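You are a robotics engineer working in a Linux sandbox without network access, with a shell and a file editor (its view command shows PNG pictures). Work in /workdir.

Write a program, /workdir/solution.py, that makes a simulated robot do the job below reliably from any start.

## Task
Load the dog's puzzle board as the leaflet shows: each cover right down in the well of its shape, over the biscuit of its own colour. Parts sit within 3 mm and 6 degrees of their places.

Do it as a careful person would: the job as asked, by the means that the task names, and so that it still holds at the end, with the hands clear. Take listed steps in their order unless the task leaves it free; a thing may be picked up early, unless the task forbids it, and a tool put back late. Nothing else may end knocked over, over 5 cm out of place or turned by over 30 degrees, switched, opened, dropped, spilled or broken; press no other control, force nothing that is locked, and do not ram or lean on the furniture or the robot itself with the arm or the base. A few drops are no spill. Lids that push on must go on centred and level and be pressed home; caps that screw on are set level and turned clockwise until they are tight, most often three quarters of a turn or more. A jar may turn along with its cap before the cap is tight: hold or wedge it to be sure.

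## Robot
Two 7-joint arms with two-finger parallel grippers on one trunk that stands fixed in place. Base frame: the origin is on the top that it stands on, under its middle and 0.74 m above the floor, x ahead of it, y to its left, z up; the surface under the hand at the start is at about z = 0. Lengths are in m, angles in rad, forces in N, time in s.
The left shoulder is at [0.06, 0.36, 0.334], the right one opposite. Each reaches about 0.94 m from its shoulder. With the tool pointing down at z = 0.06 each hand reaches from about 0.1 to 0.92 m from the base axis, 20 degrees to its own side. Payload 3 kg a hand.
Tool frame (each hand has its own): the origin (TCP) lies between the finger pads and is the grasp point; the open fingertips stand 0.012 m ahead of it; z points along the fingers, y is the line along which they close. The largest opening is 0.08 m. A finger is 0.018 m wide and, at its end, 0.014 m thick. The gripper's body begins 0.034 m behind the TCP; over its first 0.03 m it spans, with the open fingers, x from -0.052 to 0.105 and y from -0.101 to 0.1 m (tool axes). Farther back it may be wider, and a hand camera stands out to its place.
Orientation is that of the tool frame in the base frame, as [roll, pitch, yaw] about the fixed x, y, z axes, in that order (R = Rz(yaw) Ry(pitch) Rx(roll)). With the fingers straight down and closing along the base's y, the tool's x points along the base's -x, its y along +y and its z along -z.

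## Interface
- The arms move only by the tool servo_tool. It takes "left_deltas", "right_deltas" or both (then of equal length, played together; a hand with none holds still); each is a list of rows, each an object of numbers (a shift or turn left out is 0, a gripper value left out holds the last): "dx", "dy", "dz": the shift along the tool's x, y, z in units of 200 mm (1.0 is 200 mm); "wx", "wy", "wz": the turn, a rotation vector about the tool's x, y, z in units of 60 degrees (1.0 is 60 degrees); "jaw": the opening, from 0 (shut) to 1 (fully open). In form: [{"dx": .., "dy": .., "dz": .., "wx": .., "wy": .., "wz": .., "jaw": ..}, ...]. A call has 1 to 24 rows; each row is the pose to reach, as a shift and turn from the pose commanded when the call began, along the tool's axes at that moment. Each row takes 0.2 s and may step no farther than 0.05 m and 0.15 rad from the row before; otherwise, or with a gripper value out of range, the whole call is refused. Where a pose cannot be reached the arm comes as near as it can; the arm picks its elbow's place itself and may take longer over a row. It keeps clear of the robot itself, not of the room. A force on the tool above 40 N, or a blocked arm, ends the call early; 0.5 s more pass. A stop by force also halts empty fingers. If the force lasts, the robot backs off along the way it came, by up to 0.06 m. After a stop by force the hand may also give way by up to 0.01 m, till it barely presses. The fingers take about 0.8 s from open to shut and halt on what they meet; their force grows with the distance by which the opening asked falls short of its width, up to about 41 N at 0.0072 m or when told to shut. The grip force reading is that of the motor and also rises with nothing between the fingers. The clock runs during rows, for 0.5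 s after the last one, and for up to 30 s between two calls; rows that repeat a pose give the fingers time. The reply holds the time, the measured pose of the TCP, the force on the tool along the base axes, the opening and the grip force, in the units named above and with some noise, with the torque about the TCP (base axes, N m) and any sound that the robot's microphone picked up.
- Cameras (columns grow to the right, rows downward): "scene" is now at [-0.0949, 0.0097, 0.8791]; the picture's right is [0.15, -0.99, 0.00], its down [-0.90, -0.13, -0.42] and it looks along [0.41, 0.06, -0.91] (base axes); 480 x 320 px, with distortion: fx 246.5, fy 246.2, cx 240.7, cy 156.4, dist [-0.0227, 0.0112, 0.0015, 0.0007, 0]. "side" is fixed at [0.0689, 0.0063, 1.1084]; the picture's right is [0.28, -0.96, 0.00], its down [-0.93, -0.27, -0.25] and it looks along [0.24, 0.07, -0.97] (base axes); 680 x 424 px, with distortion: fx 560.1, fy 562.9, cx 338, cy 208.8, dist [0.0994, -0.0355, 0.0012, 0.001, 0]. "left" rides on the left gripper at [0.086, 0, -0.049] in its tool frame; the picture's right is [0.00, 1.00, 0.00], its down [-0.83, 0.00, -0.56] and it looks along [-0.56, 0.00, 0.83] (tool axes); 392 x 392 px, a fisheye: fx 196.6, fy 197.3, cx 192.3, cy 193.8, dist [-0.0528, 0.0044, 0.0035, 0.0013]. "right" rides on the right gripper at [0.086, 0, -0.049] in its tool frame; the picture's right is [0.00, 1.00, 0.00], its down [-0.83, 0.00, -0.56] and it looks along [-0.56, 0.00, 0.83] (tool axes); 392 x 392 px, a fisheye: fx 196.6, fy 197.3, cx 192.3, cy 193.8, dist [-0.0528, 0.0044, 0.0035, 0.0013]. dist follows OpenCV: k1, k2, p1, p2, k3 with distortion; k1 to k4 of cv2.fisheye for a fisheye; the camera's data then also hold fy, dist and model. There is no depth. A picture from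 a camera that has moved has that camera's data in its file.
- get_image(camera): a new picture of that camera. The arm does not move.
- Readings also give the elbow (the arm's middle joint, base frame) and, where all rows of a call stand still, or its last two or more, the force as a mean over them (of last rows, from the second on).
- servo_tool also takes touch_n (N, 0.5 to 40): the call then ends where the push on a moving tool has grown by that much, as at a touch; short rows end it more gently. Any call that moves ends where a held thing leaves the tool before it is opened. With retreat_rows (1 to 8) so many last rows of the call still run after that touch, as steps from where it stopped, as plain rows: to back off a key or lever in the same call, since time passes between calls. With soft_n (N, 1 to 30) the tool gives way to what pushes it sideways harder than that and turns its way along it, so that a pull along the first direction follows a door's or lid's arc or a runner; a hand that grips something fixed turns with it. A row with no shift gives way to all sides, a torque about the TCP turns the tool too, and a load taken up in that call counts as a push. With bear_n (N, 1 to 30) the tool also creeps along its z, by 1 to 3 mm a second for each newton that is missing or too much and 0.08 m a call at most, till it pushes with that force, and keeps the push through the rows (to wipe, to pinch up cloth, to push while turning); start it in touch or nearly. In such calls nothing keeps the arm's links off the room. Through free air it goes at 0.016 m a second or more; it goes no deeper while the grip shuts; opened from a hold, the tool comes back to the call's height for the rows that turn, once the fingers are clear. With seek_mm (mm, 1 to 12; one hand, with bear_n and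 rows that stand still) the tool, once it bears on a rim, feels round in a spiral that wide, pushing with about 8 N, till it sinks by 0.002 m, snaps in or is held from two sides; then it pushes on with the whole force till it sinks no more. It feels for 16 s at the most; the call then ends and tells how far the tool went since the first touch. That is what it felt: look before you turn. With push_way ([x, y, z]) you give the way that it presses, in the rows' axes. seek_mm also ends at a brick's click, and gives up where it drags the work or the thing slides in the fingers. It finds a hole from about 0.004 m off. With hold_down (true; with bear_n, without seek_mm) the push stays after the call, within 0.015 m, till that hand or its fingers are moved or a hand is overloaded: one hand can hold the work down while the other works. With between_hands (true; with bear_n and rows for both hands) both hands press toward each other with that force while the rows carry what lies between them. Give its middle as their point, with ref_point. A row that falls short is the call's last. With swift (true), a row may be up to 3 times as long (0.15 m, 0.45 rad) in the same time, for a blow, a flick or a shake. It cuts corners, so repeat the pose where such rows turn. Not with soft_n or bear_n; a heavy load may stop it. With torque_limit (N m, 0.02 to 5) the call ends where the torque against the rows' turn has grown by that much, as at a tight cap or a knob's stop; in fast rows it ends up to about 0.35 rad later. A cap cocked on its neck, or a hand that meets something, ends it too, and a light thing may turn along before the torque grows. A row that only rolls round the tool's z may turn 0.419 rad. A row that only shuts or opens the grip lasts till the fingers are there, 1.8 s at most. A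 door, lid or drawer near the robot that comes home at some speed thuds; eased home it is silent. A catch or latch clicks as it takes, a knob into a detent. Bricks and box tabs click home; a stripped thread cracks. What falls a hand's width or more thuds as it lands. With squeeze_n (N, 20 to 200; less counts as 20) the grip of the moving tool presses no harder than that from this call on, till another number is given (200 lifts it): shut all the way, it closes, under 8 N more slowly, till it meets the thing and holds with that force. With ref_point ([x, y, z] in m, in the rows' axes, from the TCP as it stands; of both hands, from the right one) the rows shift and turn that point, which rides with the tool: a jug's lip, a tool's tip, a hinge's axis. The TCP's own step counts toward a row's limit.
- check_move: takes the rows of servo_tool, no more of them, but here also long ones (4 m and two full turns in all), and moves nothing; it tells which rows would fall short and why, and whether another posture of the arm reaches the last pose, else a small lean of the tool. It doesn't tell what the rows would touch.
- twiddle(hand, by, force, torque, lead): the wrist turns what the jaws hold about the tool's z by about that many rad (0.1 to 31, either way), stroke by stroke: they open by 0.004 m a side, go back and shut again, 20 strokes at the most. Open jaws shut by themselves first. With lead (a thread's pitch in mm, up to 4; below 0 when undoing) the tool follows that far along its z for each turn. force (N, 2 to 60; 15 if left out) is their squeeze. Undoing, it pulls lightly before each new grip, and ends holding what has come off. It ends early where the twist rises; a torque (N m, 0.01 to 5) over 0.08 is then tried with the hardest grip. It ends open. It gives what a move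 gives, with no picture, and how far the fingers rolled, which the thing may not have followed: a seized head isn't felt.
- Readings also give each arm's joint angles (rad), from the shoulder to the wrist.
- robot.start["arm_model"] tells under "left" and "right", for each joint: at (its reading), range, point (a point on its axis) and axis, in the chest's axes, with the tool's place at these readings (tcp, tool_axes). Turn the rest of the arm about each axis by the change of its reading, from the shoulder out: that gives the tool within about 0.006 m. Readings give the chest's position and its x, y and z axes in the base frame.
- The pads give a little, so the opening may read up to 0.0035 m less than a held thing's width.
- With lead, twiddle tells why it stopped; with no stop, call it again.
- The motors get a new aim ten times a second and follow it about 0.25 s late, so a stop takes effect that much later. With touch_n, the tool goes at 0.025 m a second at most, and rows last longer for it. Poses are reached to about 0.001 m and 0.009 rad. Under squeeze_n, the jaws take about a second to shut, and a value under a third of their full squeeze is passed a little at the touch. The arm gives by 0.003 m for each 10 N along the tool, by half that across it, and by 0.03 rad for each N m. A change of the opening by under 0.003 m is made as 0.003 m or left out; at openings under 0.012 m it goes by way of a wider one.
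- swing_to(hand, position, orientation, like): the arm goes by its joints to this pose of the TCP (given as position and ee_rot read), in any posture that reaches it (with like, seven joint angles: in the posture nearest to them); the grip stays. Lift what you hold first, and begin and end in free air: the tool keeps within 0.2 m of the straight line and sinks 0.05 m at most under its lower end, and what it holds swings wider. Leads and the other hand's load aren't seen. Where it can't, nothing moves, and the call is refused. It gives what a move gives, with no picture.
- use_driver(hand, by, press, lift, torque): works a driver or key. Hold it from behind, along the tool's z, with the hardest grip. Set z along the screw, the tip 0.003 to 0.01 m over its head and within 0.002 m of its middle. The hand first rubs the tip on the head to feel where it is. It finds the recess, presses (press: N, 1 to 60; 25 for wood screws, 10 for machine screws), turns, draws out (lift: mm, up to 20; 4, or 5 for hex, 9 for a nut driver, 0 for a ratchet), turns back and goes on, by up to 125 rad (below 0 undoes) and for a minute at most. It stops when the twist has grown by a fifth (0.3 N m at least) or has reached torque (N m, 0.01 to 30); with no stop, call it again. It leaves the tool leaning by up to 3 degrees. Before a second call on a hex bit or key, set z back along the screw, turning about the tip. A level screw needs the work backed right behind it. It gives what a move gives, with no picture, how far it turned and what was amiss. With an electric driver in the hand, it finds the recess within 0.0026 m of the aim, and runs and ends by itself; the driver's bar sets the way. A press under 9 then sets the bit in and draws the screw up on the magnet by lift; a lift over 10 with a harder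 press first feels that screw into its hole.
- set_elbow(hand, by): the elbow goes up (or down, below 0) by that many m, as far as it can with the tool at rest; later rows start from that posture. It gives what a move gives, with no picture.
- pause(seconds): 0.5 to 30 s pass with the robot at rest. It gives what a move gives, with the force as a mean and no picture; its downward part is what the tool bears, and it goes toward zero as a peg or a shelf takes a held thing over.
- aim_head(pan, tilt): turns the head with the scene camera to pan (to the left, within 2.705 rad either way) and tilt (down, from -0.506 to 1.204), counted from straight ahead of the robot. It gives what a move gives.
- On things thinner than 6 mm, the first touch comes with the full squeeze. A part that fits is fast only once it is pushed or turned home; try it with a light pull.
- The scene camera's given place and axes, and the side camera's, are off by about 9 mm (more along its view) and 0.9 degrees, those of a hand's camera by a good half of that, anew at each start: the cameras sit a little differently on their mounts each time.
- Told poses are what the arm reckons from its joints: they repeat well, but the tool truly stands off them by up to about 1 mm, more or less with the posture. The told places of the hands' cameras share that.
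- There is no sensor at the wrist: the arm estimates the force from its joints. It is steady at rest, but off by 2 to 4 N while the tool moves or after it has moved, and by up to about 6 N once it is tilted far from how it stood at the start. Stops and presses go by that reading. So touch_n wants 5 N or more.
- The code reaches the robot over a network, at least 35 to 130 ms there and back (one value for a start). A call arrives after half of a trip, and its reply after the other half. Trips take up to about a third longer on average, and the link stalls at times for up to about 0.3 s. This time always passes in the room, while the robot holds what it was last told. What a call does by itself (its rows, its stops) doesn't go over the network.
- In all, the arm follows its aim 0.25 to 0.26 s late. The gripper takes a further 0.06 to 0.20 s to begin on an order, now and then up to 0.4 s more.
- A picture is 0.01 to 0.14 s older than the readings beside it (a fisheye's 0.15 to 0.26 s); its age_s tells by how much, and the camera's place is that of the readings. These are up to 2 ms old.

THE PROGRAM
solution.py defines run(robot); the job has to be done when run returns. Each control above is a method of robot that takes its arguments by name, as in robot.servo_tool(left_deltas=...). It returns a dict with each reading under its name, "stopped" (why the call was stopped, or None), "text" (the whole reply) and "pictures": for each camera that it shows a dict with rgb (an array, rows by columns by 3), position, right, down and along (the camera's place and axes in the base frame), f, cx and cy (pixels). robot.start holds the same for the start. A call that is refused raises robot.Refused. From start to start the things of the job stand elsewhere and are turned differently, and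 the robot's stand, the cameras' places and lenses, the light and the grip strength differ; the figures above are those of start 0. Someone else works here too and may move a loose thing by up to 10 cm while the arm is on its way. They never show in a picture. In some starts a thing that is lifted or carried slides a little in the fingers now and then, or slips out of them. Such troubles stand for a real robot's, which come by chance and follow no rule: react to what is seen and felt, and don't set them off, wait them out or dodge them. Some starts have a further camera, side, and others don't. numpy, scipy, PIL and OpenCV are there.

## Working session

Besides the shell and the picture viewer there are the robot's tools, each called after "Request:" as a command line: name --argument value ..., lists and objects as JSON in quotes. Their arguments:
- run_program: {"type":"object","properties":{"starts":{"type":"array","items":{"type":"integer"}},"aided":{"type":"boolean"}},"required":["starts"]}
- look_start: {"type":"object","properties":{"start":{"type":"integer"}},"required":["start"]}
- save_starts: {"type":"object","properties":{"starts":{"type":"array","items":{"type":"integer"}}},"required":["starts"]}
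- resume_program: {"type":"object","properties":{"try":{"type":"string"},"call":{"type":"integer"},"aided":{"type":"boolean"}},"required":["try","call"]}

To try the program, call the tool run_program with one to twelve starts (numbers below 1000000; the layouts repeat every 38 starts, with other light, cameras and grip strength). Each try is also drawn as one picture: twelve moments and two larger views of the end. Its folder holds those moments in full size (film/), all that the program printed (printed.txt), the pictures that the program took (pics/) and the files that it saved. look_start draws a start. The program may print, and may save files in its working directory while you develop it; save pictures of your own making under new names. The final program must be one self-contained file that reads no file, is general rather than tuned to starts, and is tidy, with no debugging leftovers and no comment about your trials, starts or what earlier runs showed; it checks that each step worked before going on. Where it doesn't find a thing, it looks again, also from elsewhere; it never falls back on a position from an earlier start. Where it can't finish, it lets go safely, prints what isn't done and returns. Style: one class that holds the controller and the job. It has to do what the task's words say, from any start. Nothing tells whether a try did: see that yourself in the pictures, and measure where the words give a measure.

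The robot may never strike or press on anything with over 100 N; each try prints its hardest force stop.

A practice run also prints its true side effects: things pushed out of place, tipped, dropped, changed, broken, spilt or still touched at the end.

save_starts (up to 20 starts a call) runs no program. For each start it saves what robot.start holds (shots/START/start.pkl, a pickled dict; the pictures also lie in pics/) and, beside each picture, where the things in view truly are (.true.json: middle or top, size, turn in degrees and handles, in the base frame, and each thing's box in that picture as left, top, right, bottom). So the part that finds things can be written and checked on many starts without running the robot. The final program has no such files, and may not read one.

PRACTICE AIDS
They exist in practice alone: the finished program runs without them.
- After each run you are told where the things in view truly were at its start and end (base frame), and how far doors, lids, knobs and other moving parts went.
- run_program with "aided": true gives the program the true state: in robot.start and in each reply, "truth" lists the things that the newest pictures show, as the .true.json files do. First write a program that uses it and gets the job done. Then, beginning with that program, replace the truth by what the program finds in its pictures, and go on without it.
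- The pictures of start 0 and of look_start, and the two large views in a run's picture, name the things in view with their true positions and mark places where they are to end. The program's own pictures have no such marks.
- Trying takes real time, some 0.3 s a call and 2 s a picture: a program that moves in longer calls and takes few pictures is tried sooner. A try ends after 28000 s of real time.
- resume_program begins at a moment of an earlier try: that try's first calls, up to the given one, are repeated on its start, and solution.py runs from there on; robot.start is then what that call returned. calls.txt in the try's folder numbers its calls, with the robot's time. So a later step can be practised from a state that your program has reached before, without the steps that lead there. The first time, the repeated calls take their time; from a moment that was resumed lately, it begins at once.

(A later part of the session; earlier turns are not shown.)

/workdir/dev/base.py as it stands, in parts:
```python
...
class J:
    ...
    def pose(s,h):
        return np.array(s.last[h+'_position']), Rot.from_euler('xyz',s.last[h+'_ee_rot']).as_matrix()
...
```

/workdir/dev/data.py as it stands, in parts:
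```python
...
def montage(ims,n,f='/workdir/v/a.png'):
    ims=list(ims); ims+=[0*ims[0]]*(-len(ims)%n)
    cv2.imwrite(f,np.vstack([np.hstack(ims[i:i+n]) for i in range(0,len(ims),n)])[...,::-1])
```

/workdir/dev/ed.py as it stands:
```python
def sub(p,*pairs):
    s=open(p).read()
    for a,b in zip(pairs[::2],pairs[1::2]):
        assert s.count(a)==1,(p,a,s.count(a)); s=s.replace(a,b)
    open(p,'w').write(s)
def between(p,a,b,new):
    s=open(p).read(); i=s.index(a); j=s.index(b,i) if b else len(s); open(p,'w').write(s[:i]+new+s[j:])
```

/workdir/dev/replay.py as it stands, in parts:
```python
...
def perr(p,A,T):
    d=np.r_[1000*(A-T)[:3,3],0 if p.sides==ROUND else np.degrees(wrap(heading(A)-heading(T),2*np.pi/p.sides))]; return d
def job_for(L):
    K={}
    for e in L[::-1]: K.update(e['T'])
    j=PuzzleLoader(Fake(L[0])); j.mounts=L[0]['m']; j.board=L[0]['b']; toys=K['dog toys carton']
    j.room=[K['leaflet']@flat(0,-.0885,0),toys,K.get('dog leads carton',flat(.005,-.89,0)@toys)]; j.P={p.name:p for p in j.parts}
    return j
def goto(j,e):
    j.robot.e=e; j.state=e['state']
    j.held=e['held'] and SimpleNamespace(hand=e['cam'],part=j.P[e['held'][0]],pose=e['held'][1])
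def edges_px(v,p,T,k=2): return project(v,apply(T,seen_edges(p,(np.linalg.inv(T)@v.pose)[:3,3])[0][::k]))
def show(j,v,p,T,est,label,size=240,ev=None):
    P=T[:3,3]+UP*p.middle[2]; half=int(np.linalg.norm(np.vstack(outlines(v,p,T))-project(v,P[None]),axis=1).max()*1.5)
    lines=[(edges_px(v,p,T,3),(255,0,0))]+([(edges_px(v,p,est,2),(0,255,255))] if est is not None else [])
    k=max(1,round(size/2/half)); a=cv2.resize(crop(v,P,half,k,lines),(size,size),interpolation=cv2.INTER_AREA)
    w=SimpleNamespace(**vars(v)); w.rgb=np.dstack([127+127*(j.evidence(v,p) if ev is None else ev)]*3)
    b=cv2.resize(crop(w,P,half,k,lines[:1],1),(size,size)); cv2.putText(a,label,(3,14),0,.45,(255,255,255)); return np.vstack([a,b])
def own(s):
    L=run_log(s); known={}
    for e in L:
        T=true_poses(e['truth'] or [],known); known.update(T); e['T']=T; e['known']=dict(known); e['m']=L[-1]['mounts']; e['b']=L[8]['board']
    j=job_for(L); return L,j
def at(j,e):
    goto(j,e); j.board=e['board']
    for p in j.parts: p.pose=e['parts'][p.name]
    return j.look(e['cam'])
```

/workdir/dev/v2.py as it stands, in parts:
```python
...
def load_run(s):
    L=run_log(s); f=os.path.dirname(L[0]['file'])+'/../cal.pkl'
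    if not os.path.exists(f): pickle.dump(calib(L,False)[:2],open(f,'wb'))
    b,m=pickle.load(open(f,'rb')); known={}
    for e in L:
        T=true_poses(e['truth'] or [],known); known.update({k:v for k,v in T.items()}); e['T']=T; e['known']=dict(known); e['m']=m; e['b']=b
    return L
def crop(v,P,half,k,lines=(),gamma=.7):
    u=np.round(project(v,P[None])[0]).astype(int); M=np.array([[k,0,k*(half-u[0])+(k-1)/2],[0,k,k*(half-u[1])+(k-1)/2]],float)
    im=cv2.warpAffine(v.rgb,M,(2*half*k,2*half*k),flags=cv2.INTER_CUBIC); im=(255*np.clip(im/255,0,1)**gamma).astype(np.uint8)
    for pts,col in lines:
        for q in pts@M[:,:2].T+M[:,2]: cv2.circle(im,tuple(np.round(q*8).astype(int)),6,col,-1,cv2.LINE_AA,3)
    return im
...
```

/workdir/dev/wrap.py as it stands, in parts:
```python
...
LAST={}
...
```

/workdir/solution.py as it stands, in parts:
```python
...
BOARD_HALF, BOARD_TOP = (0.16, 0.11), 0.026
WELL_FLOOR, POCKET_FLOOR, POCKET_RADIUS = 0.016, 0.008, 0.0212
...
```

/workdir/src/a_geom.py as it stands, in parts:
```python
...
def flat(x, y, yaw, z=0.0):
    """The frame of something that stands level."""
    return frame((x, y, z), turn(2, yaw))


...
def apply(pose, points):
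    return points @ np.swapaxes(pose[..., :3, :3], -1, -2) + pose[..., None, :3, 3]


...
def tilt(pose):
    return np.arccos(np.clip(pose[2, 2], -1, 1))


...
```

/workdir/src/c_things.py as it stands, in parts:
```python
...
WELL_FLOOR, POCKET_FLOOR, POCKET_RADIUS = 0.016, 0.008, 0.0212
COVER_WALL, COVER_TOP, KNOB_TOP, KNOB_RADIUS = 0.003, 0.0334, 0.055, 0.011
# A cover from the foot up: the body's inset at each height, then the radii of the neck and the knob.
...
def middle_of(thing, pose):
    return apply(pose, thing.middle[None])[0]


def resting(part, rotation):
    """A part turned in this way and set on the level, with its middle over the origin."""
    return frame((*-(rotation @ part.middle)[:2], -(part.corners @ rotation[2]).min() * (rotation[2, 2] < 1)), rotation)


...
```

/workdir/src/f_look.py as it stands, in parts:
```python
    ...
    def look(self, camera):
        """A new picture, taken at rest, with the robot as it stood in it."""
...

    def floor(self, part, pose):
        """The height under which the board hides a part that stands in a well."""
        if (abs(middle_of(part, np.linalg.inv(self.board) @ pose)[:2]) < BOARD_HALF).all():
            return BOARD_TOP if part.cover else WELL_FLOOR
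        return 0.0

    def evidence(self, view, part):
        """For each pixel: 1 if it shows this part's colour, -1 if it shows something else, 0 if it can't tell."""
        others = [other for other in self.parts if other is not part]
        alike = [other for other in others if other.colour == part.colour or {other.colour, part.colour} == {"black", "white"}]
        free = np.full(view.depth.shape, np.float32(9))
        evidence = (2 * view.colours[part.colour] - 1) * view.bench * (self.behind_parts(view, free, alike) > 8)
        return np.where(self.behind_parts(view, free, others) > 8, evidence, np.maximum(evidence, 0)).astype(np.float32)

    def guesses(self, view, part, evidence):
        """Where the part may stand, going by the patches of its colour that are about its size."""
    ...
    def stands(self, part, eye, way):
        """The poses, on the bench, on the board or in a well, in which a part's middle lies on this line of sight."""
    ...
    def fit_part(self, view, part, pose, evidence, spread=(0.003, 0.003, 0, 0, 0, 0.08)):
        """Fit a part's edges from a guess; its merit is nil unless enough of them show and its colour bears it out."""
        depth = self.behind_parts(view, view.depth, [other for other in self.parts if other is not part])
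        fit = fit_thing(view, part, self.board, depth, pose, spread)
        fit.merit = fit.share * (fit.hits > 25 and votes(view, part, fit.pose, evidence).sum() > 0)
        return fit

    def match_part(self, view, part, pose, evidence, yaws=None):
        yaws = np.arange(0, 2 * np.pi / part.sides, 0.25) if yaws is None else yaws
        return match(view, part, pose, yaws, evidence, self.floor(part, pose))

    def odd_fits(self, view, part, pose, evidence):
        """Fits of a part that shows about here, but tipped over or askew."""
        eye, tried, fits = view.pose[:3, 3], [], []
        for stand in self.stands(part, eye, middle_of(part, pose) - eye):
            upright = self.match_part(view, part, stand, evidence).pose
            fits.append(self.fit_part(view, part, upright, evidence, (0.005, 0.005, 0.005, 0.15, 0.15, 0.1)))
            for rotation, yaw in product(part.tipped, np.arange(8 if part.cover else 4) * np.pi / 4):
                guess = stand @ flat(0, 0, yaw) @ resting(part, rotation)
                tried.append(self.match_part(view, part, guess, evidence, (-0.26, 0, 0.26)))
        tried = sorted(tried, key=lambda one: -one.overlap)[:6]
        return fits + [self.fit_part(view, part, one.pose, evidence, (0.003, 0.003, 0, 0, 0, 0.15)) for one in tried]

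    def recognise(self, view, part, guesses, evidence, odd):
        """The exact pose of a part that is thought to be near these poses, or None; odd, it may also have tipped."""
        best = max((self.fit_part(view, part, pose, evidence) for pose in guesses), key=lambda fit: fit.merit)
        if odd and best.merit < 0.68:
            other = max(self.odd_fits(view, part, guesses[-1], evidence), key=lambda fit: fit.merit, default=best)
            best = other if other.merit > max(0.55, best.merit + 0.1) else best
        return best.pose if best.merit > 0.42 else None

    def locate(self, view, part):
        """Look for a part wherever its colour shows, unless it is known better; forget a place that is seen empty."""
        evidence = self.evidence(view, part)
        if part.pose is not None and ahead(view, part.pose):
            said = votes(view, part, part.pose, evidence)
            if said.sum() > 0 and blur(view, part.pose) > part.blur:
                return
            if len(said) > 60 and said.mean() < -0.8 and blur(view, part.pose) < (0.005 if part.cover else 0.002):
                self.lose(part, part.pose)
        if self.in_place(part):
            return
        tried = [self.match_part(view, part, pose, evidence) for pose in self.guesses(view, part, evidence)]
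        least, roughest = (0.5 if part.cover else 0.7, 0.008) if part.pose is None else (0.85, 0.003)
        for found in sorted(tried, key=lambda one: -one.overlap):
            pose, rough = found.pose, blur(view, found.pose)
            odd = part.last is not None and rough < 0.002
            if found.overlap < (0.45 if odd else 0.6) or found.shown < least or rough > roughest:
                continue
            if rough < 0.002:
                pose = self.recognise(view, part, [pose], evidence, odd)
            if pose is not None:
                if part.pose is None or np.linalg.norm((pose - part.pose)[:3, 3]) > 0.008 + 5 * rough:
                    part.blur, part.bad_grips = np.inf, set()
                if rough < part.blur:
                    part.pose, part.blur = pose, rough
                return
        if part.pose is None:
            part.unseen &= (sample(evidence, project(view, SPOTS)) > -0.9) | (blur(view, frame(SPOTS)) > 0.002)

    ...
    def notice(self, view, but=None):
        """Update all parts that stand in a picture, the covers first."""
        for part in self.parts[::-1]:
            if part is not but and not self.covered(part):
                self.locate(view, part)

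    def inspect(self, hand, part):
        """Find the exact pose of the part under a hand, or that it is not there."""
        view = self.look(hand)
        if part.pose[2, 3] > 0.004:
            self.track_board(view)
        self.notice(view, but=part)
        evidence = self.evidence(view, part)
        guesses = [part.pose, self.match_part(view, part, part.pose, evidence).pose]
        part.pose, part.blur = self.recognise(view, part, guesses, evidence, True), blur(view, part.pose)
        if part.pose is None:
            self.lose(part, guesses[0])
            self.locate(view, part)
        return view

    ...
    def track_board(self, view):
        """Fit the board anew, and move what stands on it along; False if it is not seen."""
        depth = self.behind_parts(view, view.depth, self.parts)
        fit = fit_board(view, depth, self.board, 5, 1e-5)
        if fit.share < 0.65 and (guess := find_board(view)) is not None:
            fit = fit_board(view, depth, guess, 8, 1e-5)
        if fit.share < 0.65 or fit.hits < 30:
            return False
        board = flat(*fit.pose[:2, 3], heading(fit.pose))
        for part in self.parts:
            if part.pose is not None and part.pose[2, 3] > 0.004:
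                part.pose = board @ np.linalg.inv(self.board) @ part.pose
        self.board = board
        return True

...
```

```bash
cd /workdir; cat dev/wrap.py dev/wrap_vis.py dev/wrap_run.py dev/replay.py dev/w1.py dev/w6.py dev/ed.py; ls runs/017_start103
```

```text
# ======================= DEV WRAPPER =======================
import pickle, time, traceback
COV={'round cover':'green','square cover':'red','six-sided cover':'black','three-sided cover':'yellow','five-sided cover':'white'}
class Spy:
    def __init__(s,robot):
        s._r=robot; s.start=robot.start; s.Refused=robot.Refused; s.log=[]; s.last=robot.start; s.job=None; s.n=0
    def __getattr__(s,name):
        f=getattr(s._r,name)
        def call(**kw):
            s.n+=1
            try: o=f(**kw)
            except s.Refused as e:
                print(f'   [{s.n}] REFUSED',name,e,{k:np.round(v,2).tolist() for k,v in kw.items() if k in('position','like')}); raise
            if name=='get_image':
                import inspect as I
                j=s.job; h=j.held
                s.log.append(dict(n=s.n,cam=kw['camera'],tag=[x.function for x in I.stack(0)[1:5]],state={k:v for k,v in s.last.items() if k not in('pictures','truth','arm_model')},truth=o.get('truth'),
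                    pic={k:v for k,v in o['pictures'][kw['camera']].items() if k!='rgb'},held=h and (h.part.name,h.pose.copy()),focus=getattr(j,'focus',None),board=j.board,parts={p.name:p.pose for p in j.parts},mounts={k:v.copy() for k,v in j.mounts.items()}))
            elif name!='check_move':
                s.last=o
                if o.get('stopped') and 'changed by as much' not in o['stopped']: print(f'   [{s.n}] STOP',name,o['stopped'])
                if name=='swing_to':
                    e=abs(np.array(o[kw['hand']+'_joint angles'])-kw['like']).max()
                    if e>.35: print(f'   [{s.n}] posture off',np.round(kw['like'],2),o[kw['hand']+'_joint angles'])
                if 'seek_mm' in kw: print(f'   [{s.n}] SEEK',o['stopped'],o['text'][-200:].replace('\n',' ') if not o['stopped'] else '')
                if 'heard' in o['text'] or 'sound' in o['text']: print(f'   [{s.n}] SOUND',[l for l in o['text'].split('\n') if 'heard' in l or 'sound' in l])
            elif 'fall short' in o['text']: print(f'   [{s.n}]',o['text'][:160])
            return o
        return call
def true_poses(things,old):
    """name -> (pose, tilt)"""
    T={}; bones=[t for t in things if t['name']=='bone biscuit']
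    for i,t in enumerate(things):
        n=t['name']; c=np.array(t['centre'],float); a=np.radians(t['yaw'])
        if n=='bone biscuit':
            if len(bones)==5: col=['green','red','black','yellow','white'][[id(b) for b in bones].index(id(t))]
            else:
                order=['green','red','black','yellow','white']
                lo=max([order.index(COV[u['name']])+1 for u in things[:i] if u['name'] in COV]+[0]+[order.index(k.split()[0])+1 for k in T if k.endswith('biscuit')]); hi=min([order.index(COV[u['name']]) for u in things[i:] if u['name'] in COV]+[4])
                cand=order[lo:hi+1] or order
                col=min(cand,key=lambda k:np.linalg.norm(old[k+' biscuit'][:2,3]-c[:2]) if old.get(k+' biscuit') is not None else .15)
            name=col+' biscuit'
        elif n in COV:
            c[:2]-={'yellow':0.0125,'white':0.0032}.get(COV[n],0)*np.array([-np.sin(a),np.cos(a)]); name=COV[n]+' cover'
        else: name=n
        T[name]=flat(c[0],c[1],a,t['foot_top_z'][0]); T[name+'/tilt']=t['tilt']; T[name+'/centre']=np.array(t['centre'])
    return T
LAST={}
def spied(f):
    def g(*a,**k): LAST[f.__name__]=o=f(*a,**k); LAST.setdefault('all',[]).append(o); return o
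    return g
def share(P): return next((round(float(f.share),2) for f in LAST['all'] if np.allclose(f.pose,P,atol=1e-6)),None)
fit_thing=spied(fit_thing); fit_board=spied(fit_board)
class Dev(PuzzleLoader):
    known={}
    def true(s,o):
        T=true_poses(o.get('truth') or [],s.known)
        for k,v in T.items():
            if '/' in k: continue
            if k in s.known and not(s.held and s.held.part.name==k) and k not in s.handled and (d:=np.linalg.norm((s.known[k]-v)[:2,3]))>.004:
                print(f'   [{s.robot.n}] TRUTH moved {k} {1000*d:.0f} mm from',s.known[k][:3,3].round(3),'to',v[:3,3].round(3),'turn',round(np.degrees(wrap(heading(v)-heading(s.known[k])))),'tilt',T[k+'/tilt'])
            if not(s.held and s.held.part.name==k): s.handled.discard(k)
            s.known[k]=v
        return T
    handled=set()
    def take(s,plan):
        g=plan.grip.pose; s.focus=plan.part.name
        print(f"[{s.robot.n}] t={s.state['t']:.0f} {plan.part.name} {plan.hand} final={plan.final} cost {plan.cost:.1f} lean {np.degrees(np.arcsin(g[2,0])):.0f} w{plan.grip.width*1000:.0f} sh{1000*np.hypot(*g[:2,3]):.0f}")
        try: return super().take(plan)
        finally:
            if s.held or plan.part.pose is None: s.handled.add(plan.part.name)
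    def descend(s,hand,pose,force):
        left=super().descend(hand,pose,force)
        if s.held or left>.002: print(f'   [{s.robot.n}] down: left {1000*left:.1f}',s.state[hand+'_contact_force'],'opening',s.opening(hand))
        return left
    def note(s):
        T=s.true(dict(truth=s.robot.log[-1]['truth'])); return T
    def err(s,p,A,T):
        return np.r_[1000*(A-T)[:3,3],0 if p.sides==ROUND else np.degrees(wrap(heading(A)-heading(T),2*np.pi/p.sides))].round(1)
    def look(s,camera):
        LAST['all']=[]; v=super().look(camera); s.T=s.note(); return v
    def survey(s):
        super().survey(); K=s.known
        print('   survey: missing',[p.name for p in s.parts if p.pose is None],*[(1000*(a-K[n]@flat(0,d,0))[:2,3]).round(1) for a,n,d in zip([s.board]+s.room,('puzzle board','leaflet','dog toys carton','dog leads carton'),(0,-.0885,0,0)) if n in K])
    def search(s,part):
        n=len(s.robot.log); s.focus=part.name
        try: super().search(part)
        finally: print(f'   [{s.robot.n}] SEARCH',part.name,len(s.robot.log)-n,'pics',part.pose is not None and part.pose[:3,3].round(3),s.known.get(part.name,np.eye(4))[:3,3].round(3))
    def inspect(s,hand,part):
        v=super().inspect(hand,part); T=s.T; n=part.name
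        o=f'   [{s.robot.n}] p{len(s.robot.log)-1} inspect'
        if part.pose is None: print(o,'NOT SEEN',n in T and (T[n][:3,3].round(3),T[n+'/tilt'])); return v
        if n in T and max(T[n+'/tilt'],np.degrees(tilt(part.pose)))>4:
            c=(part.corners.max(0)+part.corners.min(0))/2; print(o,'ODD est tilt',round(np.degrees(tilt(part.pose))),'true',T[n+'/tilt'],T[n+'/centre'],'centre err',(1000*(apply(part.pose,c[None])[0]-T[n+'/centre'])).round(1),'share',share(part.pose)); return v
        if part.pose[2,3]>.004: o+=f' SEAT est {s.err(part,part.pose,s.board@part.seat)} ok={s.in_place(part)}'+(f" true {s.err(part,T[n],s.known['puzzle board']@part.seat)}" if n in T else '')
        print(o,'share',share(part.pose),*(('err',s.err(part,part.pose,T[n]),'tilt',T[n+'/tilt']) if n in T else ()))
        return v
    def sight(s,hand):
        old,b=s.held.pose,s.board; super().sight(hand); T=s.T; p=s.held.part; n=p.name
        def six(A): d=A@np.linalg.inv(old); return np.r_[1000*(A-old)[:3,3],np.degrees(Rotation.from_matrix(d[:3,:3]).as_rotvec())[1:]].round(1)
        print(f'   [{s.robot.n}] p{len(s.robot.log)-1} sight',six(s.held.pose),share(s.tool(hand)@s.held.pose),'board',(1000*((s.board-b)@p.seat)[:2,3]).round(1),round(LAST['fit_board'].share,2),
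              *(('true',six(np.linalg.inv(s.tool(hand))@nearest_turn(p,T[n],s.tool(hand)@old))[[0,1,2,4]],T[n+'/tilt']) if n in T else ()))
def run(robot):
    import contextlib, io
    spy=Spy(robot); t0=time.process_time(); out=io.StringIO()
    try:
        with contextlib.redirect_stdout(out):
            job=Dev(spy); spy.job=job
            try: job.work()
            except Exception: traceback.print_exc(file=out)
    finally:
        pickle.dump(spy.log,open('log.pkl','wb')); open('dev.txt','w').write(out.getvalue())
        print('\n'.join([l[:150] for l in out.getvalue().split('\n') if l and l[0] not in ' ['][-8:]))
        print('cpu',round(time.process_time()-t0),'calls',spy.n,'pics',len(spy.log))
exec(open('/workdir/dev/v2.py').read().rsplit("\nif __name__",1)[0])
np.set_printoptions(precision=1,suppress=True,linewidth=170)
LIM=pickle.load(open('/workdir/shots/0/start.pkl','rb'))['arm_model']
class Fake:
    Refused=KeyError
    def __init__(s,e): s.e=e; s.start=dict(e['state'],arm_model=LIM)
    def pause(s,**k): return s.e['state']
    def get_image(s,camera): return dict(pictures={camera:s.e['pic']})
def perr(p,A,T):
    d=np.r_[1000*(A-T)[:3,3],0 if p.sides==ROUND else np.degrees(wrap(heading(A)-heading(T),2*np.pi/p.sides))]; return d
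def job_for(L):
    K={}
    for e in L[::-1]: K.update(e['T'])
    j=PuzzleLoader(Fake(L[0])); j.mounts=L[0]['m']; j.board=L[0]['b']; toys=K['dog toys carton']
    j.room=[K['leaflet']@flat(0,-.0885,0),toys,K.get('dog leads carton',flat(.005,-.89,0)@toys)]; j.P={p.name:p for p in j.parts}
    return j
def goto(j,e):
    j.robot.e=e; j.state=e['state']
    j.held=e['held'] and SimpleNamespace(hand=e['cam'],part=j.P[e['held'][0]],pose=e['held'][1])
def edges_px(v,p,T,k=2): return project(v,apply(T,seen_edges(p,(np.linalg.inv(T)@v.pose)[:3,3])[0][::k]))
def show(j,v,p,T,est,label,size=240,ev=None):
    P=T[:3,3]+UP*p.middle[2]; half=int(np.linalg.norm(np.vstack(outlines(v,p,T))-project(v,P[None]),axis=1).max()*1.5)
    lines=[(edges_px(v,p,T,3),(255,0,0))]+([(edges_px(v,p,est,2),(0,255,255))] if est is not None else [])
    k=max(1,round(size/2/half)); a=cv2.resize(crop(v,P,half,k,lines),(size,size),interpolation=cv2.INTER_AREA)
    w=SimpleNamespace(**vars(v)); w.rgb=np.dstack([127+127*(j.evidence(v,p) if ev is None else ev)]*3)
    b=cv2.resize(crop(w,P,half,k,lines[:1],1),(size,size)); cv2.putText(a,label,(3,14),0,.45,(255,255,255)); return np.vstack([a,b])
def own(s):
    L=run_log(s); known={}
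    for e in L:
        T=true_poses(e['truth'] or [],known); known.update(T); e['T']=T; e['known']=dict(known); e['m']=L[-1]['mounts']; e['b']=L[8]['board']
    j=job_for(L); return L,j
def at(j,e):
    goto(j,e); j.board=e['board']
    for p in j.parts: p.pose=e['parts'][p.name]
    return j.look(e['cam'])
exec(open('/workdir/dev/replay.py').read())
R=[]
for s in sys.argv[1:] or RUNS:
    L=load_run(s); j=job_for(L); t0=time.time()
    for i,e in enumerate(L):
        goto(j,e); foc=e['focus'] if e['tag'][1]=='inspect' else None
        if foc:
            F=j.P[foc]
            if e['tag'][2]=='put': F.pose=e['known'][foc]@flat(.001,-.001,.03)
            elif F.pose is None or np.linalg.norm((F.pose-e['parts'][foc])[:2,3])>.02: print(s,i,'had no/wrong',foc); F.pose=e['parts'][foc]
        old={p.name:p.pose for p in j.parts}
        if foc: v=j.inspect(e['cam'],F)
        else: v=j.look(e['cam']); j.notice(v,but=j.held and j.held.part)
        for p in j.parts:
            T=e['known'].get(p.name)
            if T is None or p.pose is old[p.name]: continue
            if p.pose is None: print(s,i,'FOCUS MISSED' if foc==p.name else 'forgot',p.name,perr(p,old[p.name],T),p.name in e['T']); continue
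            er=perr(p,p.pose,T); R.append((s,i,p.name,e['tag'][2] if foc==p.name else e['cam'],er,0,p.blur))
            if np.linalg.norm(er[:3])>3+3000*p.blur: print(s,i,e['cam'],'FALSE',p.name,round(1000*p.blur,1),er)
        if e['tag'][1]=='calibrate' and L[i+1]['tag'][1]!='calibrate': print(s,i,'missing',[p.name for p in j.parts if p.pose is None])
print('time/pic',round((time.time()-t0)/len(L),2))
for tag in('take','put'):
    for n in j.P:
        X=[r for r in R if r[2]==n and r[3]==tag]
        if X: E=np.array([r[4] for r in X]); print(tag,n.ljust(15),len(X),'rms',np.sqrt((E**2).mean(0)),'max',abs(E).max(0),'min share',round(min(r[5] for r in X),2))
exec(open('/workdir/dev/replay.py').read())
L,j=own('103'); ims=[]
for i in(40,):
    e=L[i]; v=at(j,e); p=j.P['white cover']; ev=j.evidence(v,p); t0=time.time()
    print('upright',j.fit_part(v,p,j.match_part(v,p,p.pose,ev).pose,ev).merit)
    F=j.odd_fits(v,p,p.pose,ev); print(time.time()-t0,[(round(np.degrees(tilt(f.pose))),round(f.share,2),round(f.merit,2)) for f in F],[t for t in e['truth'] if 'five' in t['name']])
    for f in sorted(F,key=lambda f:-f.merit)[:4]: ims.append(show(j,v,p,f.pose,None,f'{f.merit:.2f}',300))
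    j.inspect(e['cam'],p); print(np.round(p.pose,3).tolist()); t0=time.time()
    pl=j.next_plan(p); print(time.time()-t0,pl.hand,pl.cost,pl.grip.cost,np.degrees(tilt(pl.target)),pl.target[:3,3]*1000,pl.start.angles,pl.end.angles)
montage(ims,4)
def sub(p,*pairs):
    s=open(p).read()
    for a,b in zip(pairs[::2],pairs[1::2]):
        assert s.count(a)==1,(p,a,s.count(a)); s=s.replace(a,b)
    open(p,'w').write(s)
def between(p,a,b,new):
    s=open(p).read(); i=s.index(a); j=s.index(b,i) if b else len(s); open(p,'w').write(s[:i]+new+s[j:])
calls.txt
dev.txt
film
film.png
log.pkl
pics
printed.txt
solution.py
```

```bash
cd /workdir; export OMP_NUM_THREADS=1; sed -i 's/^    j.inspect(e/    montage(ims,4); j.inspect(e/' dev/w6.py; python dev/w6.py 2>&1 | tail -8 | cut -c1-700; head -c 1500 dev/v2.py
```

```text
                                                 ~~~~~~~~^^^^^^^^^^
    return _wrapfunc(a, 'round', decimals=decimals, out=out)
    return _wrapit(obj, method, *args, **kwds)
    result = getattr(arr, method)(*args, **kwds)
TypeError: unsupported operand type(s) for *: 'NoneType' and 'float'
exec(open('/workdir/dev/v1.py').read().rsplit("\nif __name__",1)[0])
def load_run(s):
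    L=run_log(s); f=os.path.dirname(L[0]['file'])+'/../cal.pkl'
    if not os.path.exists(f): pickle.dump(calib(L,False)[:2],open(f,'wb'))
    b,m=pickle.load(open(f,'rb')); known={}
    for e in L:
        T=true_poses(e['truth'] or [],known); known.update({k:v for k,v in T.items()}); e['T']=T; e['known']=dict(known); e['m']=m; e['b']=b
    return L
def crop(v,P,half,k,lines=(),gamma=.7):
    u=np.round(project(v,P[None])[0]).astype(int); M=np.array([[k,0,k*(half-u[0])+(k-1)/2],[0,k,k*(half-u[1])+(k-1)/2]],float)
    im=cv2.warpAffine(v.rgb,M,(2*half*k,2*half*k),flags=cv2.INTER_CUBIC); im=(255*np.clip(im/255,0,1)**gamma).astype(np.uint8)
    for pts,col in lines:
        for q in pts@M[:,:2].T+M[:,2]: cv2.circle(im,tuple(np.round(q*8).astype(int)),6,col,-1,cv2.LINE_AA,3)
    return im
if __name__=='__main__':
    ims=[]
    L=load_run('72')
    for e in L:
        if e['tag'][1:3]==['inspect','take'] and e['focus'] in e['T']:
            v=make(e,e['m']); P=e['T'][e['focus']]; c='cover' in e['focus']
            ims.append(cv2.resize(crop(v,P[:3,3]+UP*(.025 if c else .007),64 if c else 40,4),(384,384),interpolation=cv2.INTER_AREA if c else cv2.INTER_CUBIC))
    montage(ims[-12:],4)
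```

View /workdir/v/a.png

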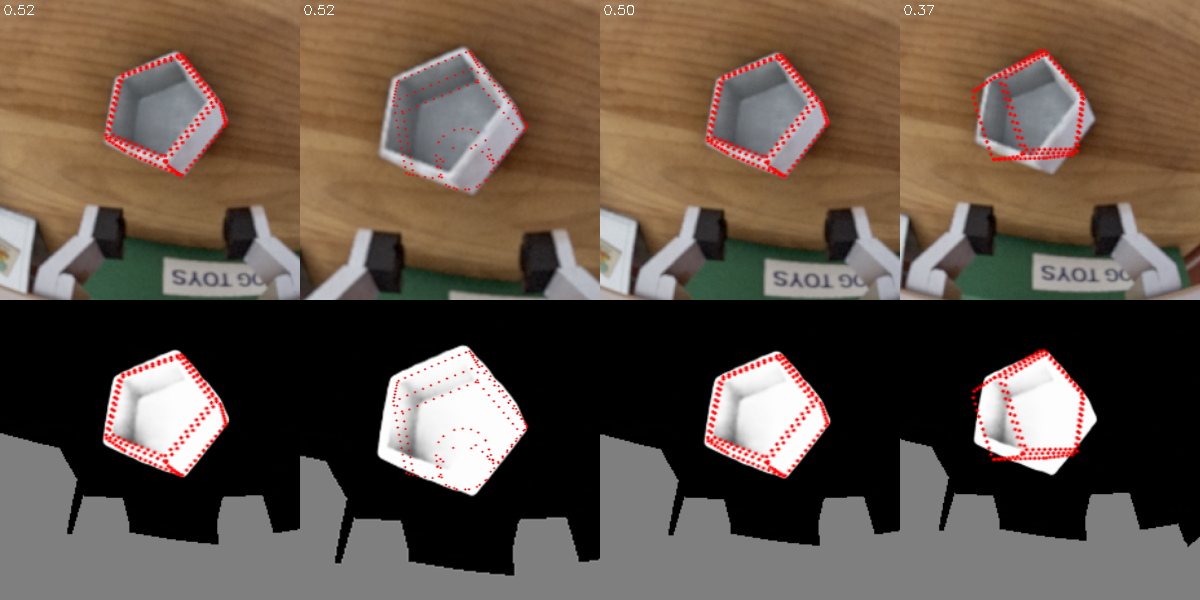

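```bash
cd /workdir; export OMP_NUM_THREADS=1; cat > dev/w7.py <<'E'
exec(open('/workdir/dev/replay.py').read())
L,j=own('103'); ims=[]
e=L[40]; v=at(j,e); p=j.P['white cover']; ev=j.evidence(v,p)
F=j.odd_fits(v,p,p.pose,ev)
print([(round(np.degrees(tilt(f.pose))),round(f.share,2),f.hits) for f in F],[t for t in e['truth'] if 'five' in t['name']])
f=max([f for f in F if tilt(f.pose)>1],key=lambda f:f.merit); T=f.pose
P=middle_of(p,T)
ims.append(crop(v,P,45,7,[(edges_px(v,p,T,2),(255,0,0))]))
ims.append(crop(v,P,45,7,[]))
montage(ims,2)
E
python dev/w7.py
```

```text
[(8, np.float64(0.52), np.int64(253)), (121, np.float64(0.5), np.int64(229)), (121, np.float64(0.52), np.int64(238)), (90, np.float64(0.3), np.int64(128)), (121, np.float64(0.37), np.int64(169)), (90, np.float64(0.28), np.int64(129)), (90, np.float64(0.32), np.int64(149))] [{'name': 'five-sided cover', 'centre': [0.331, 0.342, 0.024], 'size': [0.063, 0.06, 0.055], 'yaw': -174.0, 'tilt': 122, 'foot_top_z': [-0.025, 0.072]}]
```

View /workdir/v/a.png

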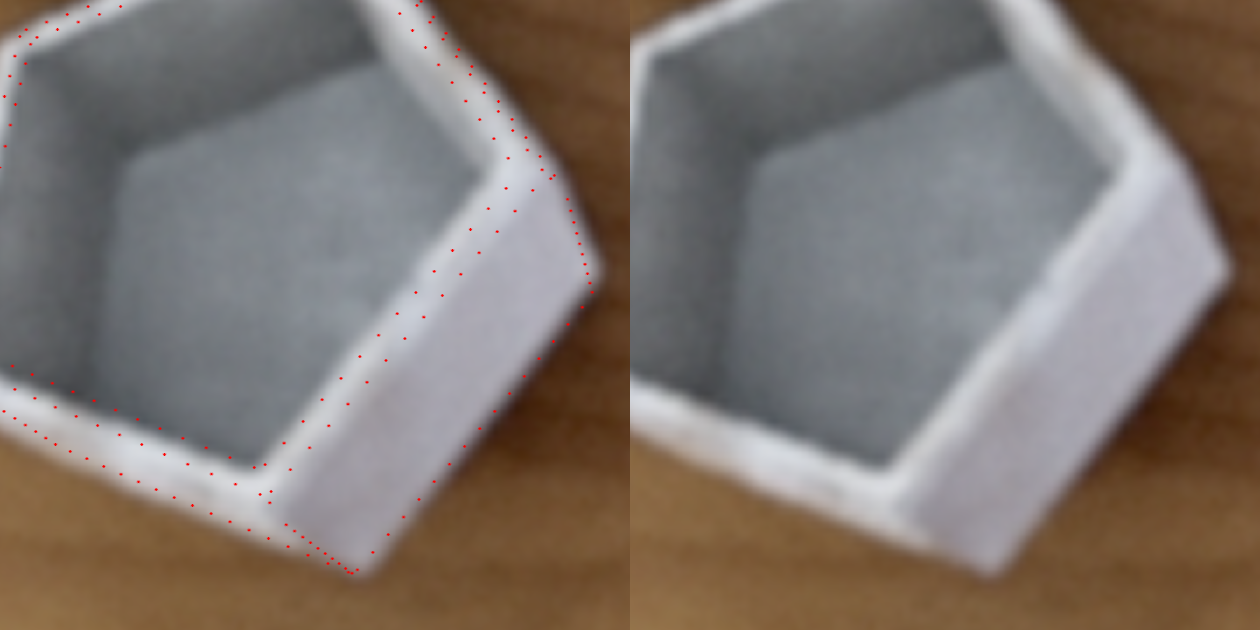

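```bash
cd /workdir; export OMP_NUM_THREADS=1; python - <<'E'
exec(open('dev/ed.py').read())
sub('src/c_things.py','COVER_WALL, COVER_TOP, KNOB_TOP, KNOB_RADIUS = 0.003,','COVER_WALL, COVER_TOP, KNOB_TOP, KNOB_RADIUS = 0.004,')
between('src/f_look.py','    def odd_fits','    def locate','''    def odd_fits(self, view, part, pose, evidence):
        """Fits of a part that shows about here, but tipped over or askew."""
        eye, tried, fits = view.pose[:3, 3], [], []
        for stand in self.stands(part, eye, middle_of(part, pose) - eye):
            upright = self.match_part(view, part, stand, evidence).pose
            askew = self.fit_part(view, part, upright, evidence, (0.005, 0.005, 0.005, 0.15, 0.15, 0.1))
            askew.merit *= 0.85 * (tilt(askew.pose) > 0.1 and apply(askew.pose, part.foot)[:, 2].min() > -0.0015)
            fits.append(askew)
            for rotation, yaw in product(part.tipped, np.arange(8 if part.cover else 4) * np.pi / 4):
                guess = stand @ flat(0, 0, yaw) @ resting(part, rotation)
                tried.append(self.match_part(view, part, guess, evidence, (-0.26, 0, 0.26)))
        tried = sorted(tried, key=lambda one: -one.overlap)[:6]
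        return fits + [self.fit_part(view, part, one.pose, evidence, (0.003, 0.003, 0.001, 0.01, 0.01, 0.15)) for one in tried]

    def recognise(self, view, part, guesses, evidence, odd):
        """The exact pose of a part that is thought to be near these poses, or None; odd, it may also have tipped."""
        best = max((self.fit_part(view, part, pose, evidence) for pose in guesses), key=lambda fit: fit.merit)
        if odd and best.merit < 0.68:
            other = max(self.odd_fits(view, part, guesses[-1], evidence), key=lambda fit: fit.merit, default=best)
            best = other if other.merit > max(0.48, best.merit + 0.1) else best
        return best.pose if best.merit > 0.42 else None

''')
E
python dev/w7.py; python dev/w6.py 2>&1 | tail -5 | cut -c1-700
```

```text
[(8, np.float64(0.52), np.int64(253)), (122, np.float64(0.83), np.int64(372)), (123, np.float64(0.81), np.int64(364)), (90, np.float64(0.34), np.int64(147)), (122, np.float64(0.3), np.int64(134)), (90, np.float64(0.3), np.int64(142)), (90, np.float64(0.32), np.int64(152))] [{'name': 'five-sided cover', 'centre': [0.331, 0.342, 0.024], 'size': [0.063, 0.06, 0.055], 'yaw': -174.0, 'tilt': 122, 'foot_top_z': [-0.025, 0.072]}]
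upright 0.345703125
0.5391037464141846 [(8, np.float64(0.52), np.float64(0.44)), (122, np.float64(0.83), np.float64(0.83)), (123, np.float64(0.81), np.float64(0.81)), (90, np.float64(0.34), np.float64(0.34)), (122, np.float64(0.3), np.float64(0.3)), (90, np.float64(0.3), np.float64(0.3)), (90, np.float64(0.32), np.float64(0.32))] [{'name': 'five-sided cover', 'centre': [0.331, 0.342, 0.024], 'size': [0.063, 0.06, 0.055], 'yaw': -174.0, 'tilt': 122, 'foot_top_z': [-0.025, 0.072]}]
[[-0.568, 0.426, 0.704, 0.312], [0.823, 0.321, 0.469, 0.327], [-0.026, 0.846, -0.533, 0.04], [0.0, 0.0, 0.0, 1.0]]
4.242921590805054 left 5.6629364337505805 1.5707963267948966 24.064227395466126 [359.  347.7  10.7] [-0.2  0.1  0.1  2.7  0.3  0.8 -2.9] [ 0.5  0.3 -0.1  2.5 -0.5  1.4 -0.2]
```

View /workdir/v/a.png

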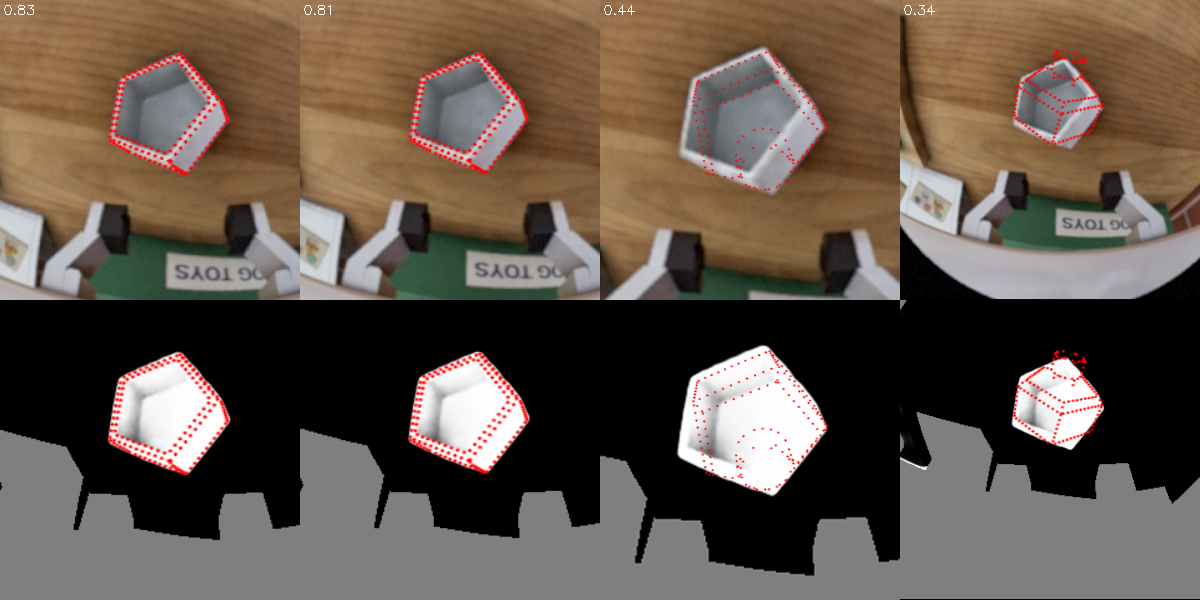

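```bash
cd /workdir; export OMP_NUM_THREADS=1; python - <<'E'
exec(open('dev/ed.py').read())
sub('src/f_look.py','''    def floor(self, part, pose):
        """The height under which the board hides a part that stands in a well."""
        if (abs(middle_of(part, np.linalg.inv(self.board) @ pose)[:2]) < BOARD_HALF).all():
            return BOARD_TOP if part.cover else WELL_FLOOR
        return 0.0
''','''    def on_board(self, part, pose):
        return pose is not None and (abs(middle_of(part, np.linalg.inv(self.board) @ pose)[:2]) < BOARD_HALF).all()

    def floor(self, part, pose):
        """The height under which the board hides a part that stands in a well."""
        return (BOARD_TOP if part.cover else WELL_FLOOR) * self.on_board(part, pose)
''','''        if part.pose[2, 3] > 0.004:
            self.track_board(view)''','''        if self.on_board(part, part.pose):
            self.track_board(view)''','''            if part.pose is not None and part.pose[2, 3] > 0.004:''','''            if self.on_board(part, part.pose):''')
E
sed -n 250,262p runs/017_start103/calls.txt | cut -c1-140; grep -n "white cover" -A6 runs/017_start103/dev.txt | head -24 | cut -c1-160; time python dev/w1.py 2>&1 | tail -50 | cut -c1-150
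```

```text
250 301.8 s get_image
251 302.8 s servo_tool
252 302.8 s check_move
253 304.8 s servo_tool
254 305.9 s servo_tool
255 307.1 s servo_tool
256 308.6 s swing_to
257 310.2 s swing_to
258 311.9 s swing_to
259 312.9 s pause
260 313.0 s get_image
261 314.1 s servo_tool
262 316.7 s swing_to
59:[246] t=296 white cover left final=True cost 1.7 lean 0 w22 sh0
60-   [250] p38 inspect share 0.77 err [-1.5  1.2  0.  -0.8] tilt 0
61-   [256] STOP swing_to stopped (left hand): the held thing left the tool; the commanded pose is now the measured one
62-   [256] posture off [ 0.86  0.15  0.14  2.38 -0.04  0.61 -0.18] [0.119, 0.042, -0.068, 2.717, -0.026, 0.384, 0.747]
63:the white cover slipped out of the fingers
64:   [260] SEARCH white cover 1 pics [0.335 0.342 0.   ] [ 0.331  0.345 -0.025]
65:[260] t=313 white cover right final=True cost 1.6 lean 0 w22 sh0
66-   [265] p40 inspect NOT SEEN (array([ 0.331,  0.345, -0.025]), 122)
67:the white cover is no longer where it was
68:   [269] SEARCH white cover 1 pics [0.335 0.342 0.   ] [ 0.331  0.345 -0.025]
69:[269] t=325 white cover right final=True cost 1.6 lean 0 w22 sh0
70-   [274] p42 inspect NOT SEEN (array([ 0.331,  0.345, -0.025]), 122)
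71:the white cover is no longer where it was
72:   [278] SEARCH white cover 1 pics [0.335 0.342 0.   ] [ 0.331  0.345 -0.025]
73:[278] t=338 white cover right final=True cost 1.6 lean 0 w22 sh0
74-   [283] p44 inspect NOT SEEN (array([ 0.331,  0.345, -0.025]), 122)
75:the white cover is no longer where it was
76:   [287] SEARCH white cover 1 pics [0.335 0.342 0.   ] [ 0.331  0.345 -0.025]
77:[287] t=350 white cover right final=True cost 1.6 lean 0 w22 sh0
78-   [292] p46 inspect NOT SEEN (array([ 0.331,  0.345, -0.025]), 122)
79:the white cover is no longer where it was
80:   [296] SEARCH white cover 1 pics [0.335 0.342 0.   ] [ 0.331  0.345 -0.025]
81:[296] t=362 white cover right final=True cost 1.6 lean 0 w22 sh0
82-   [301] p48 inspect NOT SEEN (array([ 0.331,  0.345, -0.025]), 122)
46 6 missing []
46 21 forgot green cover [ 57.6 -35.1   0.    0. ] True
62 6 missing []
62 19 had no/wrong green biscuit
65 6 missing []
66 6 missing ['black biscuit']
66 7 had no/wrong black biscuit
72 6 missing ['black biscuit']
72 7 had no/wrong black biscuit
69 6 missing []
runs/012_start0 6 missing ['black biscuit']
runs/012_start27 6 missing []
time/pic 0.17
take black biscuit   11 rms [0.9 0.9 0.  0.5] max [1.6 1.9 0.  1.2] min share 0
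take red biscuit     9 rms [0.7 0.7 0.  0.7] max [1.2 1.7 0.  1.5] min share 0
take green biscuit   14 rms [0.9 0.8 0.  0.9] max [2.1 1.8 0.  1.7] min share 0
take white biscuit   14 rms [1.2 0.9 0.  5.2] max [ 3.1  1.6  0.  19.1] min share 0
take yellow biscuit  13 rms [1.  0.9 0.  0.4] max [2.  1.8 0.  0.7] min share 0
take black cover     8 rms [1.  0.5 0.  0.5] max [1.7 0.8 0.  0.7] min share 0
take red cover       9 rms [0.5 0.3 0.  0.3] max [0.7 0.6 0.  0.5] min share 0
take green cover     8 rms [0.5 0.6 0.  0. ] max [0.9 1.  0.  0. ] min share 0
take white cover     8 rms [0.9 0.4 0.  0.7] max [1.6 0.5 0.  1.1] min share 0
take yellow cover    8 rms [0.7 0.7 0.  0.5] max [1.3 1.4 0.  0.7] min share 0
put black biscuit   11 rms [0.9 0.9 0.  0.3] max [1.8 1.5 0.  0.7] min share 0
put red biscuit     9 rms [0.8 0.7 0.  1.1] max [1.5 1.7 0.  2.2] min share 0
put green biscuit   10 rms [0.8 0.6 0.  1.1] max [1.9 1.3 0.  3.2] min share 0
put white biscuit   13 rms [0.6 0.9 0.  0.5] max [0.9 1.7 0.  1. ] min share 0
put yellow biscuit  12 rms [0.6 0.6 0.  0.5] max [1.1 1.2 0.  0.9] min share 0
put black cover     8 rms [0.7 0.4 0.  0.3] max [0.9 0.8 0.  0.7] min share 0
put red cover       9 rms [0.6 0.5 0.  0.2] max [1.1 0.8 0.  0.4] min share 0
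put green cover     8 rms [0.4 1.  0.  0. ] max [0.7 1.5 0.  0. ] min share 0
put white cover     8 rms [0.8 0.5 0.  0.6] max [1.4 0.7 0.  1. ] min share 0
put yellow cover    8 rms [0.6 0.5 0.  0.4] max [1.1 0.7 0.  0.7] min share 0
real	1m13.779s
user	1m10.760s
sys	0m3.537s
```

```bash
cd /workdir; export OMP_NUM_THREADS=1; cat > dev/w8.py <<'E'
exec(open('/workdir/dev/replay.py').read())
ims=[]
for s in RUNS:
    L=load_run(s); j=job_for(L)
    for i,e in enumerate(L):
        if e['tag'][1]=='inspect' and e['focus']=='white biscuit':
            goto(j,e); F=j.P[e['focus']]
            for p in j.parts: p.pose=e['known'].get(p.name)
            T=F.pose; F.pose=T@flat(.002,-.001,.05); v=j.look(e['cam']); ev=j.evidence(v,F)
            up=max((j.fit_part(v,F,g,ev) for g in (F.pose,j.match_part(v,F,F.pose,ev).pose)),key=lambda f:f.merit)
            O=j.odd_fits(v,F,F.pose,ev); o=max(O,key=lambda f:f.merit)
            if up.merit<.7:
                print(s,i,round(up.merit,2),up.hits,perr(F,up.pose,T),'odd',round(o.merit,2),o.hits,round(np.degrees(tilt(o.pose))))
                if o.merit>up.merit: ims.append(show(j,v,F,up.pose,o.pose,f'{i} {up.merit:.2f} {o.merit:.2f}',240))
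montage(ims[:10],5)
E
python dev/w8.py
```

```text
runs/012_start0 14 0.67 114 [ 0.6  1.4 -0.  -0.4] odd 0.54 92 90
runs/012_start0 16 0.69 118 [ 0.3 -0.3 -0.  -0.4] odd 0.64 110 90
runs/012_start0 17 0.58 100 [-0.7  1.2 -0.   0.1] odd 0.47 91 90
runs/012_start0 18 0.65 105 [-1.4 -0.5 -0.  -1.9] odd 0.55 78 90
runs/012_start0 20 0.65 106 [-0.3  1.7 -0.   0.8] odd 0.52 62 90Traceback (most recent call last):
  File "/workdir/dev/w8.py", line 15, in <module>
    montage(ims[:10],5)
    ~~~~~~~^^^^^^^^^^^^
  File "<string>", line 11, in montage
IndexError: list index out of range
```

View /workdir/v/a.png

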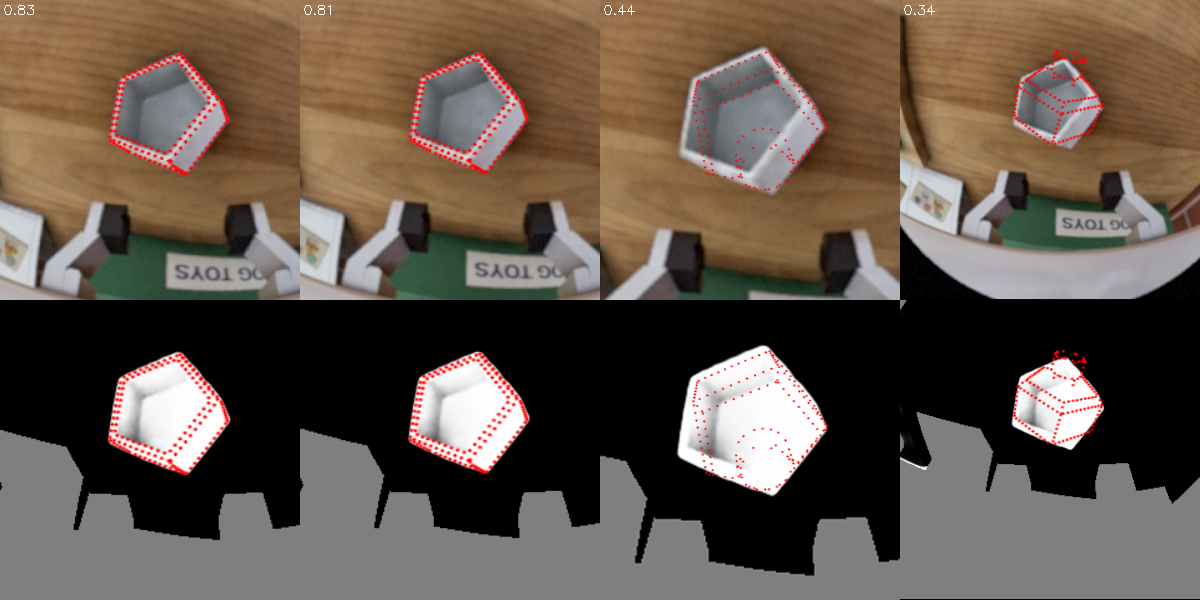

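```bash
cd /workdir; export OMP_NUM_THREADS=1; cat > dev/w8.py <<'E'
exec(open('/workdir/dev/replay.py').read())
ims=[]
for s in ['runs/012_start0']:
    L=load_run(s); j=job_for(L)
    for i,e in enumerate(L[:26]):
        goto(j,e); foc=e['focus'] if e['tag'][1]=='inspect' else None
        if foc:
            F=j.P[foc]
            if e['tag'][2]=='put': F.pose=e['known'][foc]@flat(.001,-.001,.03)
            elif F.pose is None or np.linalg.norm((F.pose-e['parts'][foc])[:2,3])>.02: F.pose=e['parts'][foc]
            old=F.pose; LAST['all']=[]; v=j.inspect(e['cam'],F); T=e['known'][foc]
            if foc=='white biscuit':
                ev=j.evidence(v,F); m=j.match_part(v,F,old,ev)
                fs=[j.fit_part(v,F,g,ev) for g in (old,m.pose,T)]
                print(i,e['tag'][2],perr(F,old,T),'match',perr(F,m.pose,T),round(m.overlap,2),[(round(float(f.merit),2),round(perr(F,f.pose,T)[3])) for f in fs],'->',perr(F,F.pose,T),round(np.degrees(tilt(F.pose))))
                ims.append(show(j,v,F,T,F.pose,f'{i}',240))
        else: v=j.look(e['cam']); j.notice(v,but=j.held and j.held.part)
montage(ims[:10],5)
E
grep -n "^LAST\|^def spied" dev/*.py | head -3; sed -i "s/LAST\['all'\]=\[\]; //" dev/w8.py; python dev/w8.py
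```

```text
dev/wrap.py:50:LAST={}
dev/wrap.py:51:def spied(f):
13 take [0.2 2.1 0.  2.6] match [ 1.  -0.6  0.  -2. ] 0.97 [(0.96, 0), (0.96, 0), (0.96, 0)] -> [ 0.4 -0.6 -0.  -0. ] 0
14 put [0.5 1.3 0.  1.7] match [0.8 0.6 0.  1.7] 0.97 [(0.57, 0), (0.67, 0), (0.64, 0)] -> [ 0.7  1.1 -0.  -0.2] 0
15 take [-58.3 -17.9  -0.    1.8] match [-0.9  0.1 -0.  25.8] 0.59 [(0.0, 1), (0.44, 19), (0.78, 1)] -> [ 3.1  1.4 -0.  19.1] 0
16 take [ 3.1  1.4 -0.  19.1] match [ 0.2  0.3 -0.   1.2] 0.96 [(0.61, 2), (0.69, 0), (0.7, -1)] -> [ 0.2 -0.3 -0.  -0.3] 0
17 put [-1.3 -0.5  0.   1.7] match [-0.4  1.6  0.   1.7] 0.81 [(0.57, 0), (0.58, 0), (0.58, 0)] -> [-0.6  1.5 -0.  -0.4] 0
18 take [-0.6  1.5 -0.  -0.4] match [-0.6  1.5 -0.  -0.4] 0.9 [(0.64, -2), (0.64, -2), (0.65, -2)] -> [-1.4 -0.5 -0.  -2.1] 0
20 put [1.  1.  0.  1.7] match [-1.3  1.   0.   1.7] 0.93 [(0.64, 0), (0.61, 1), (0.61, 1)] -> [-0.4  1.7 -0.   0.5] 0
```

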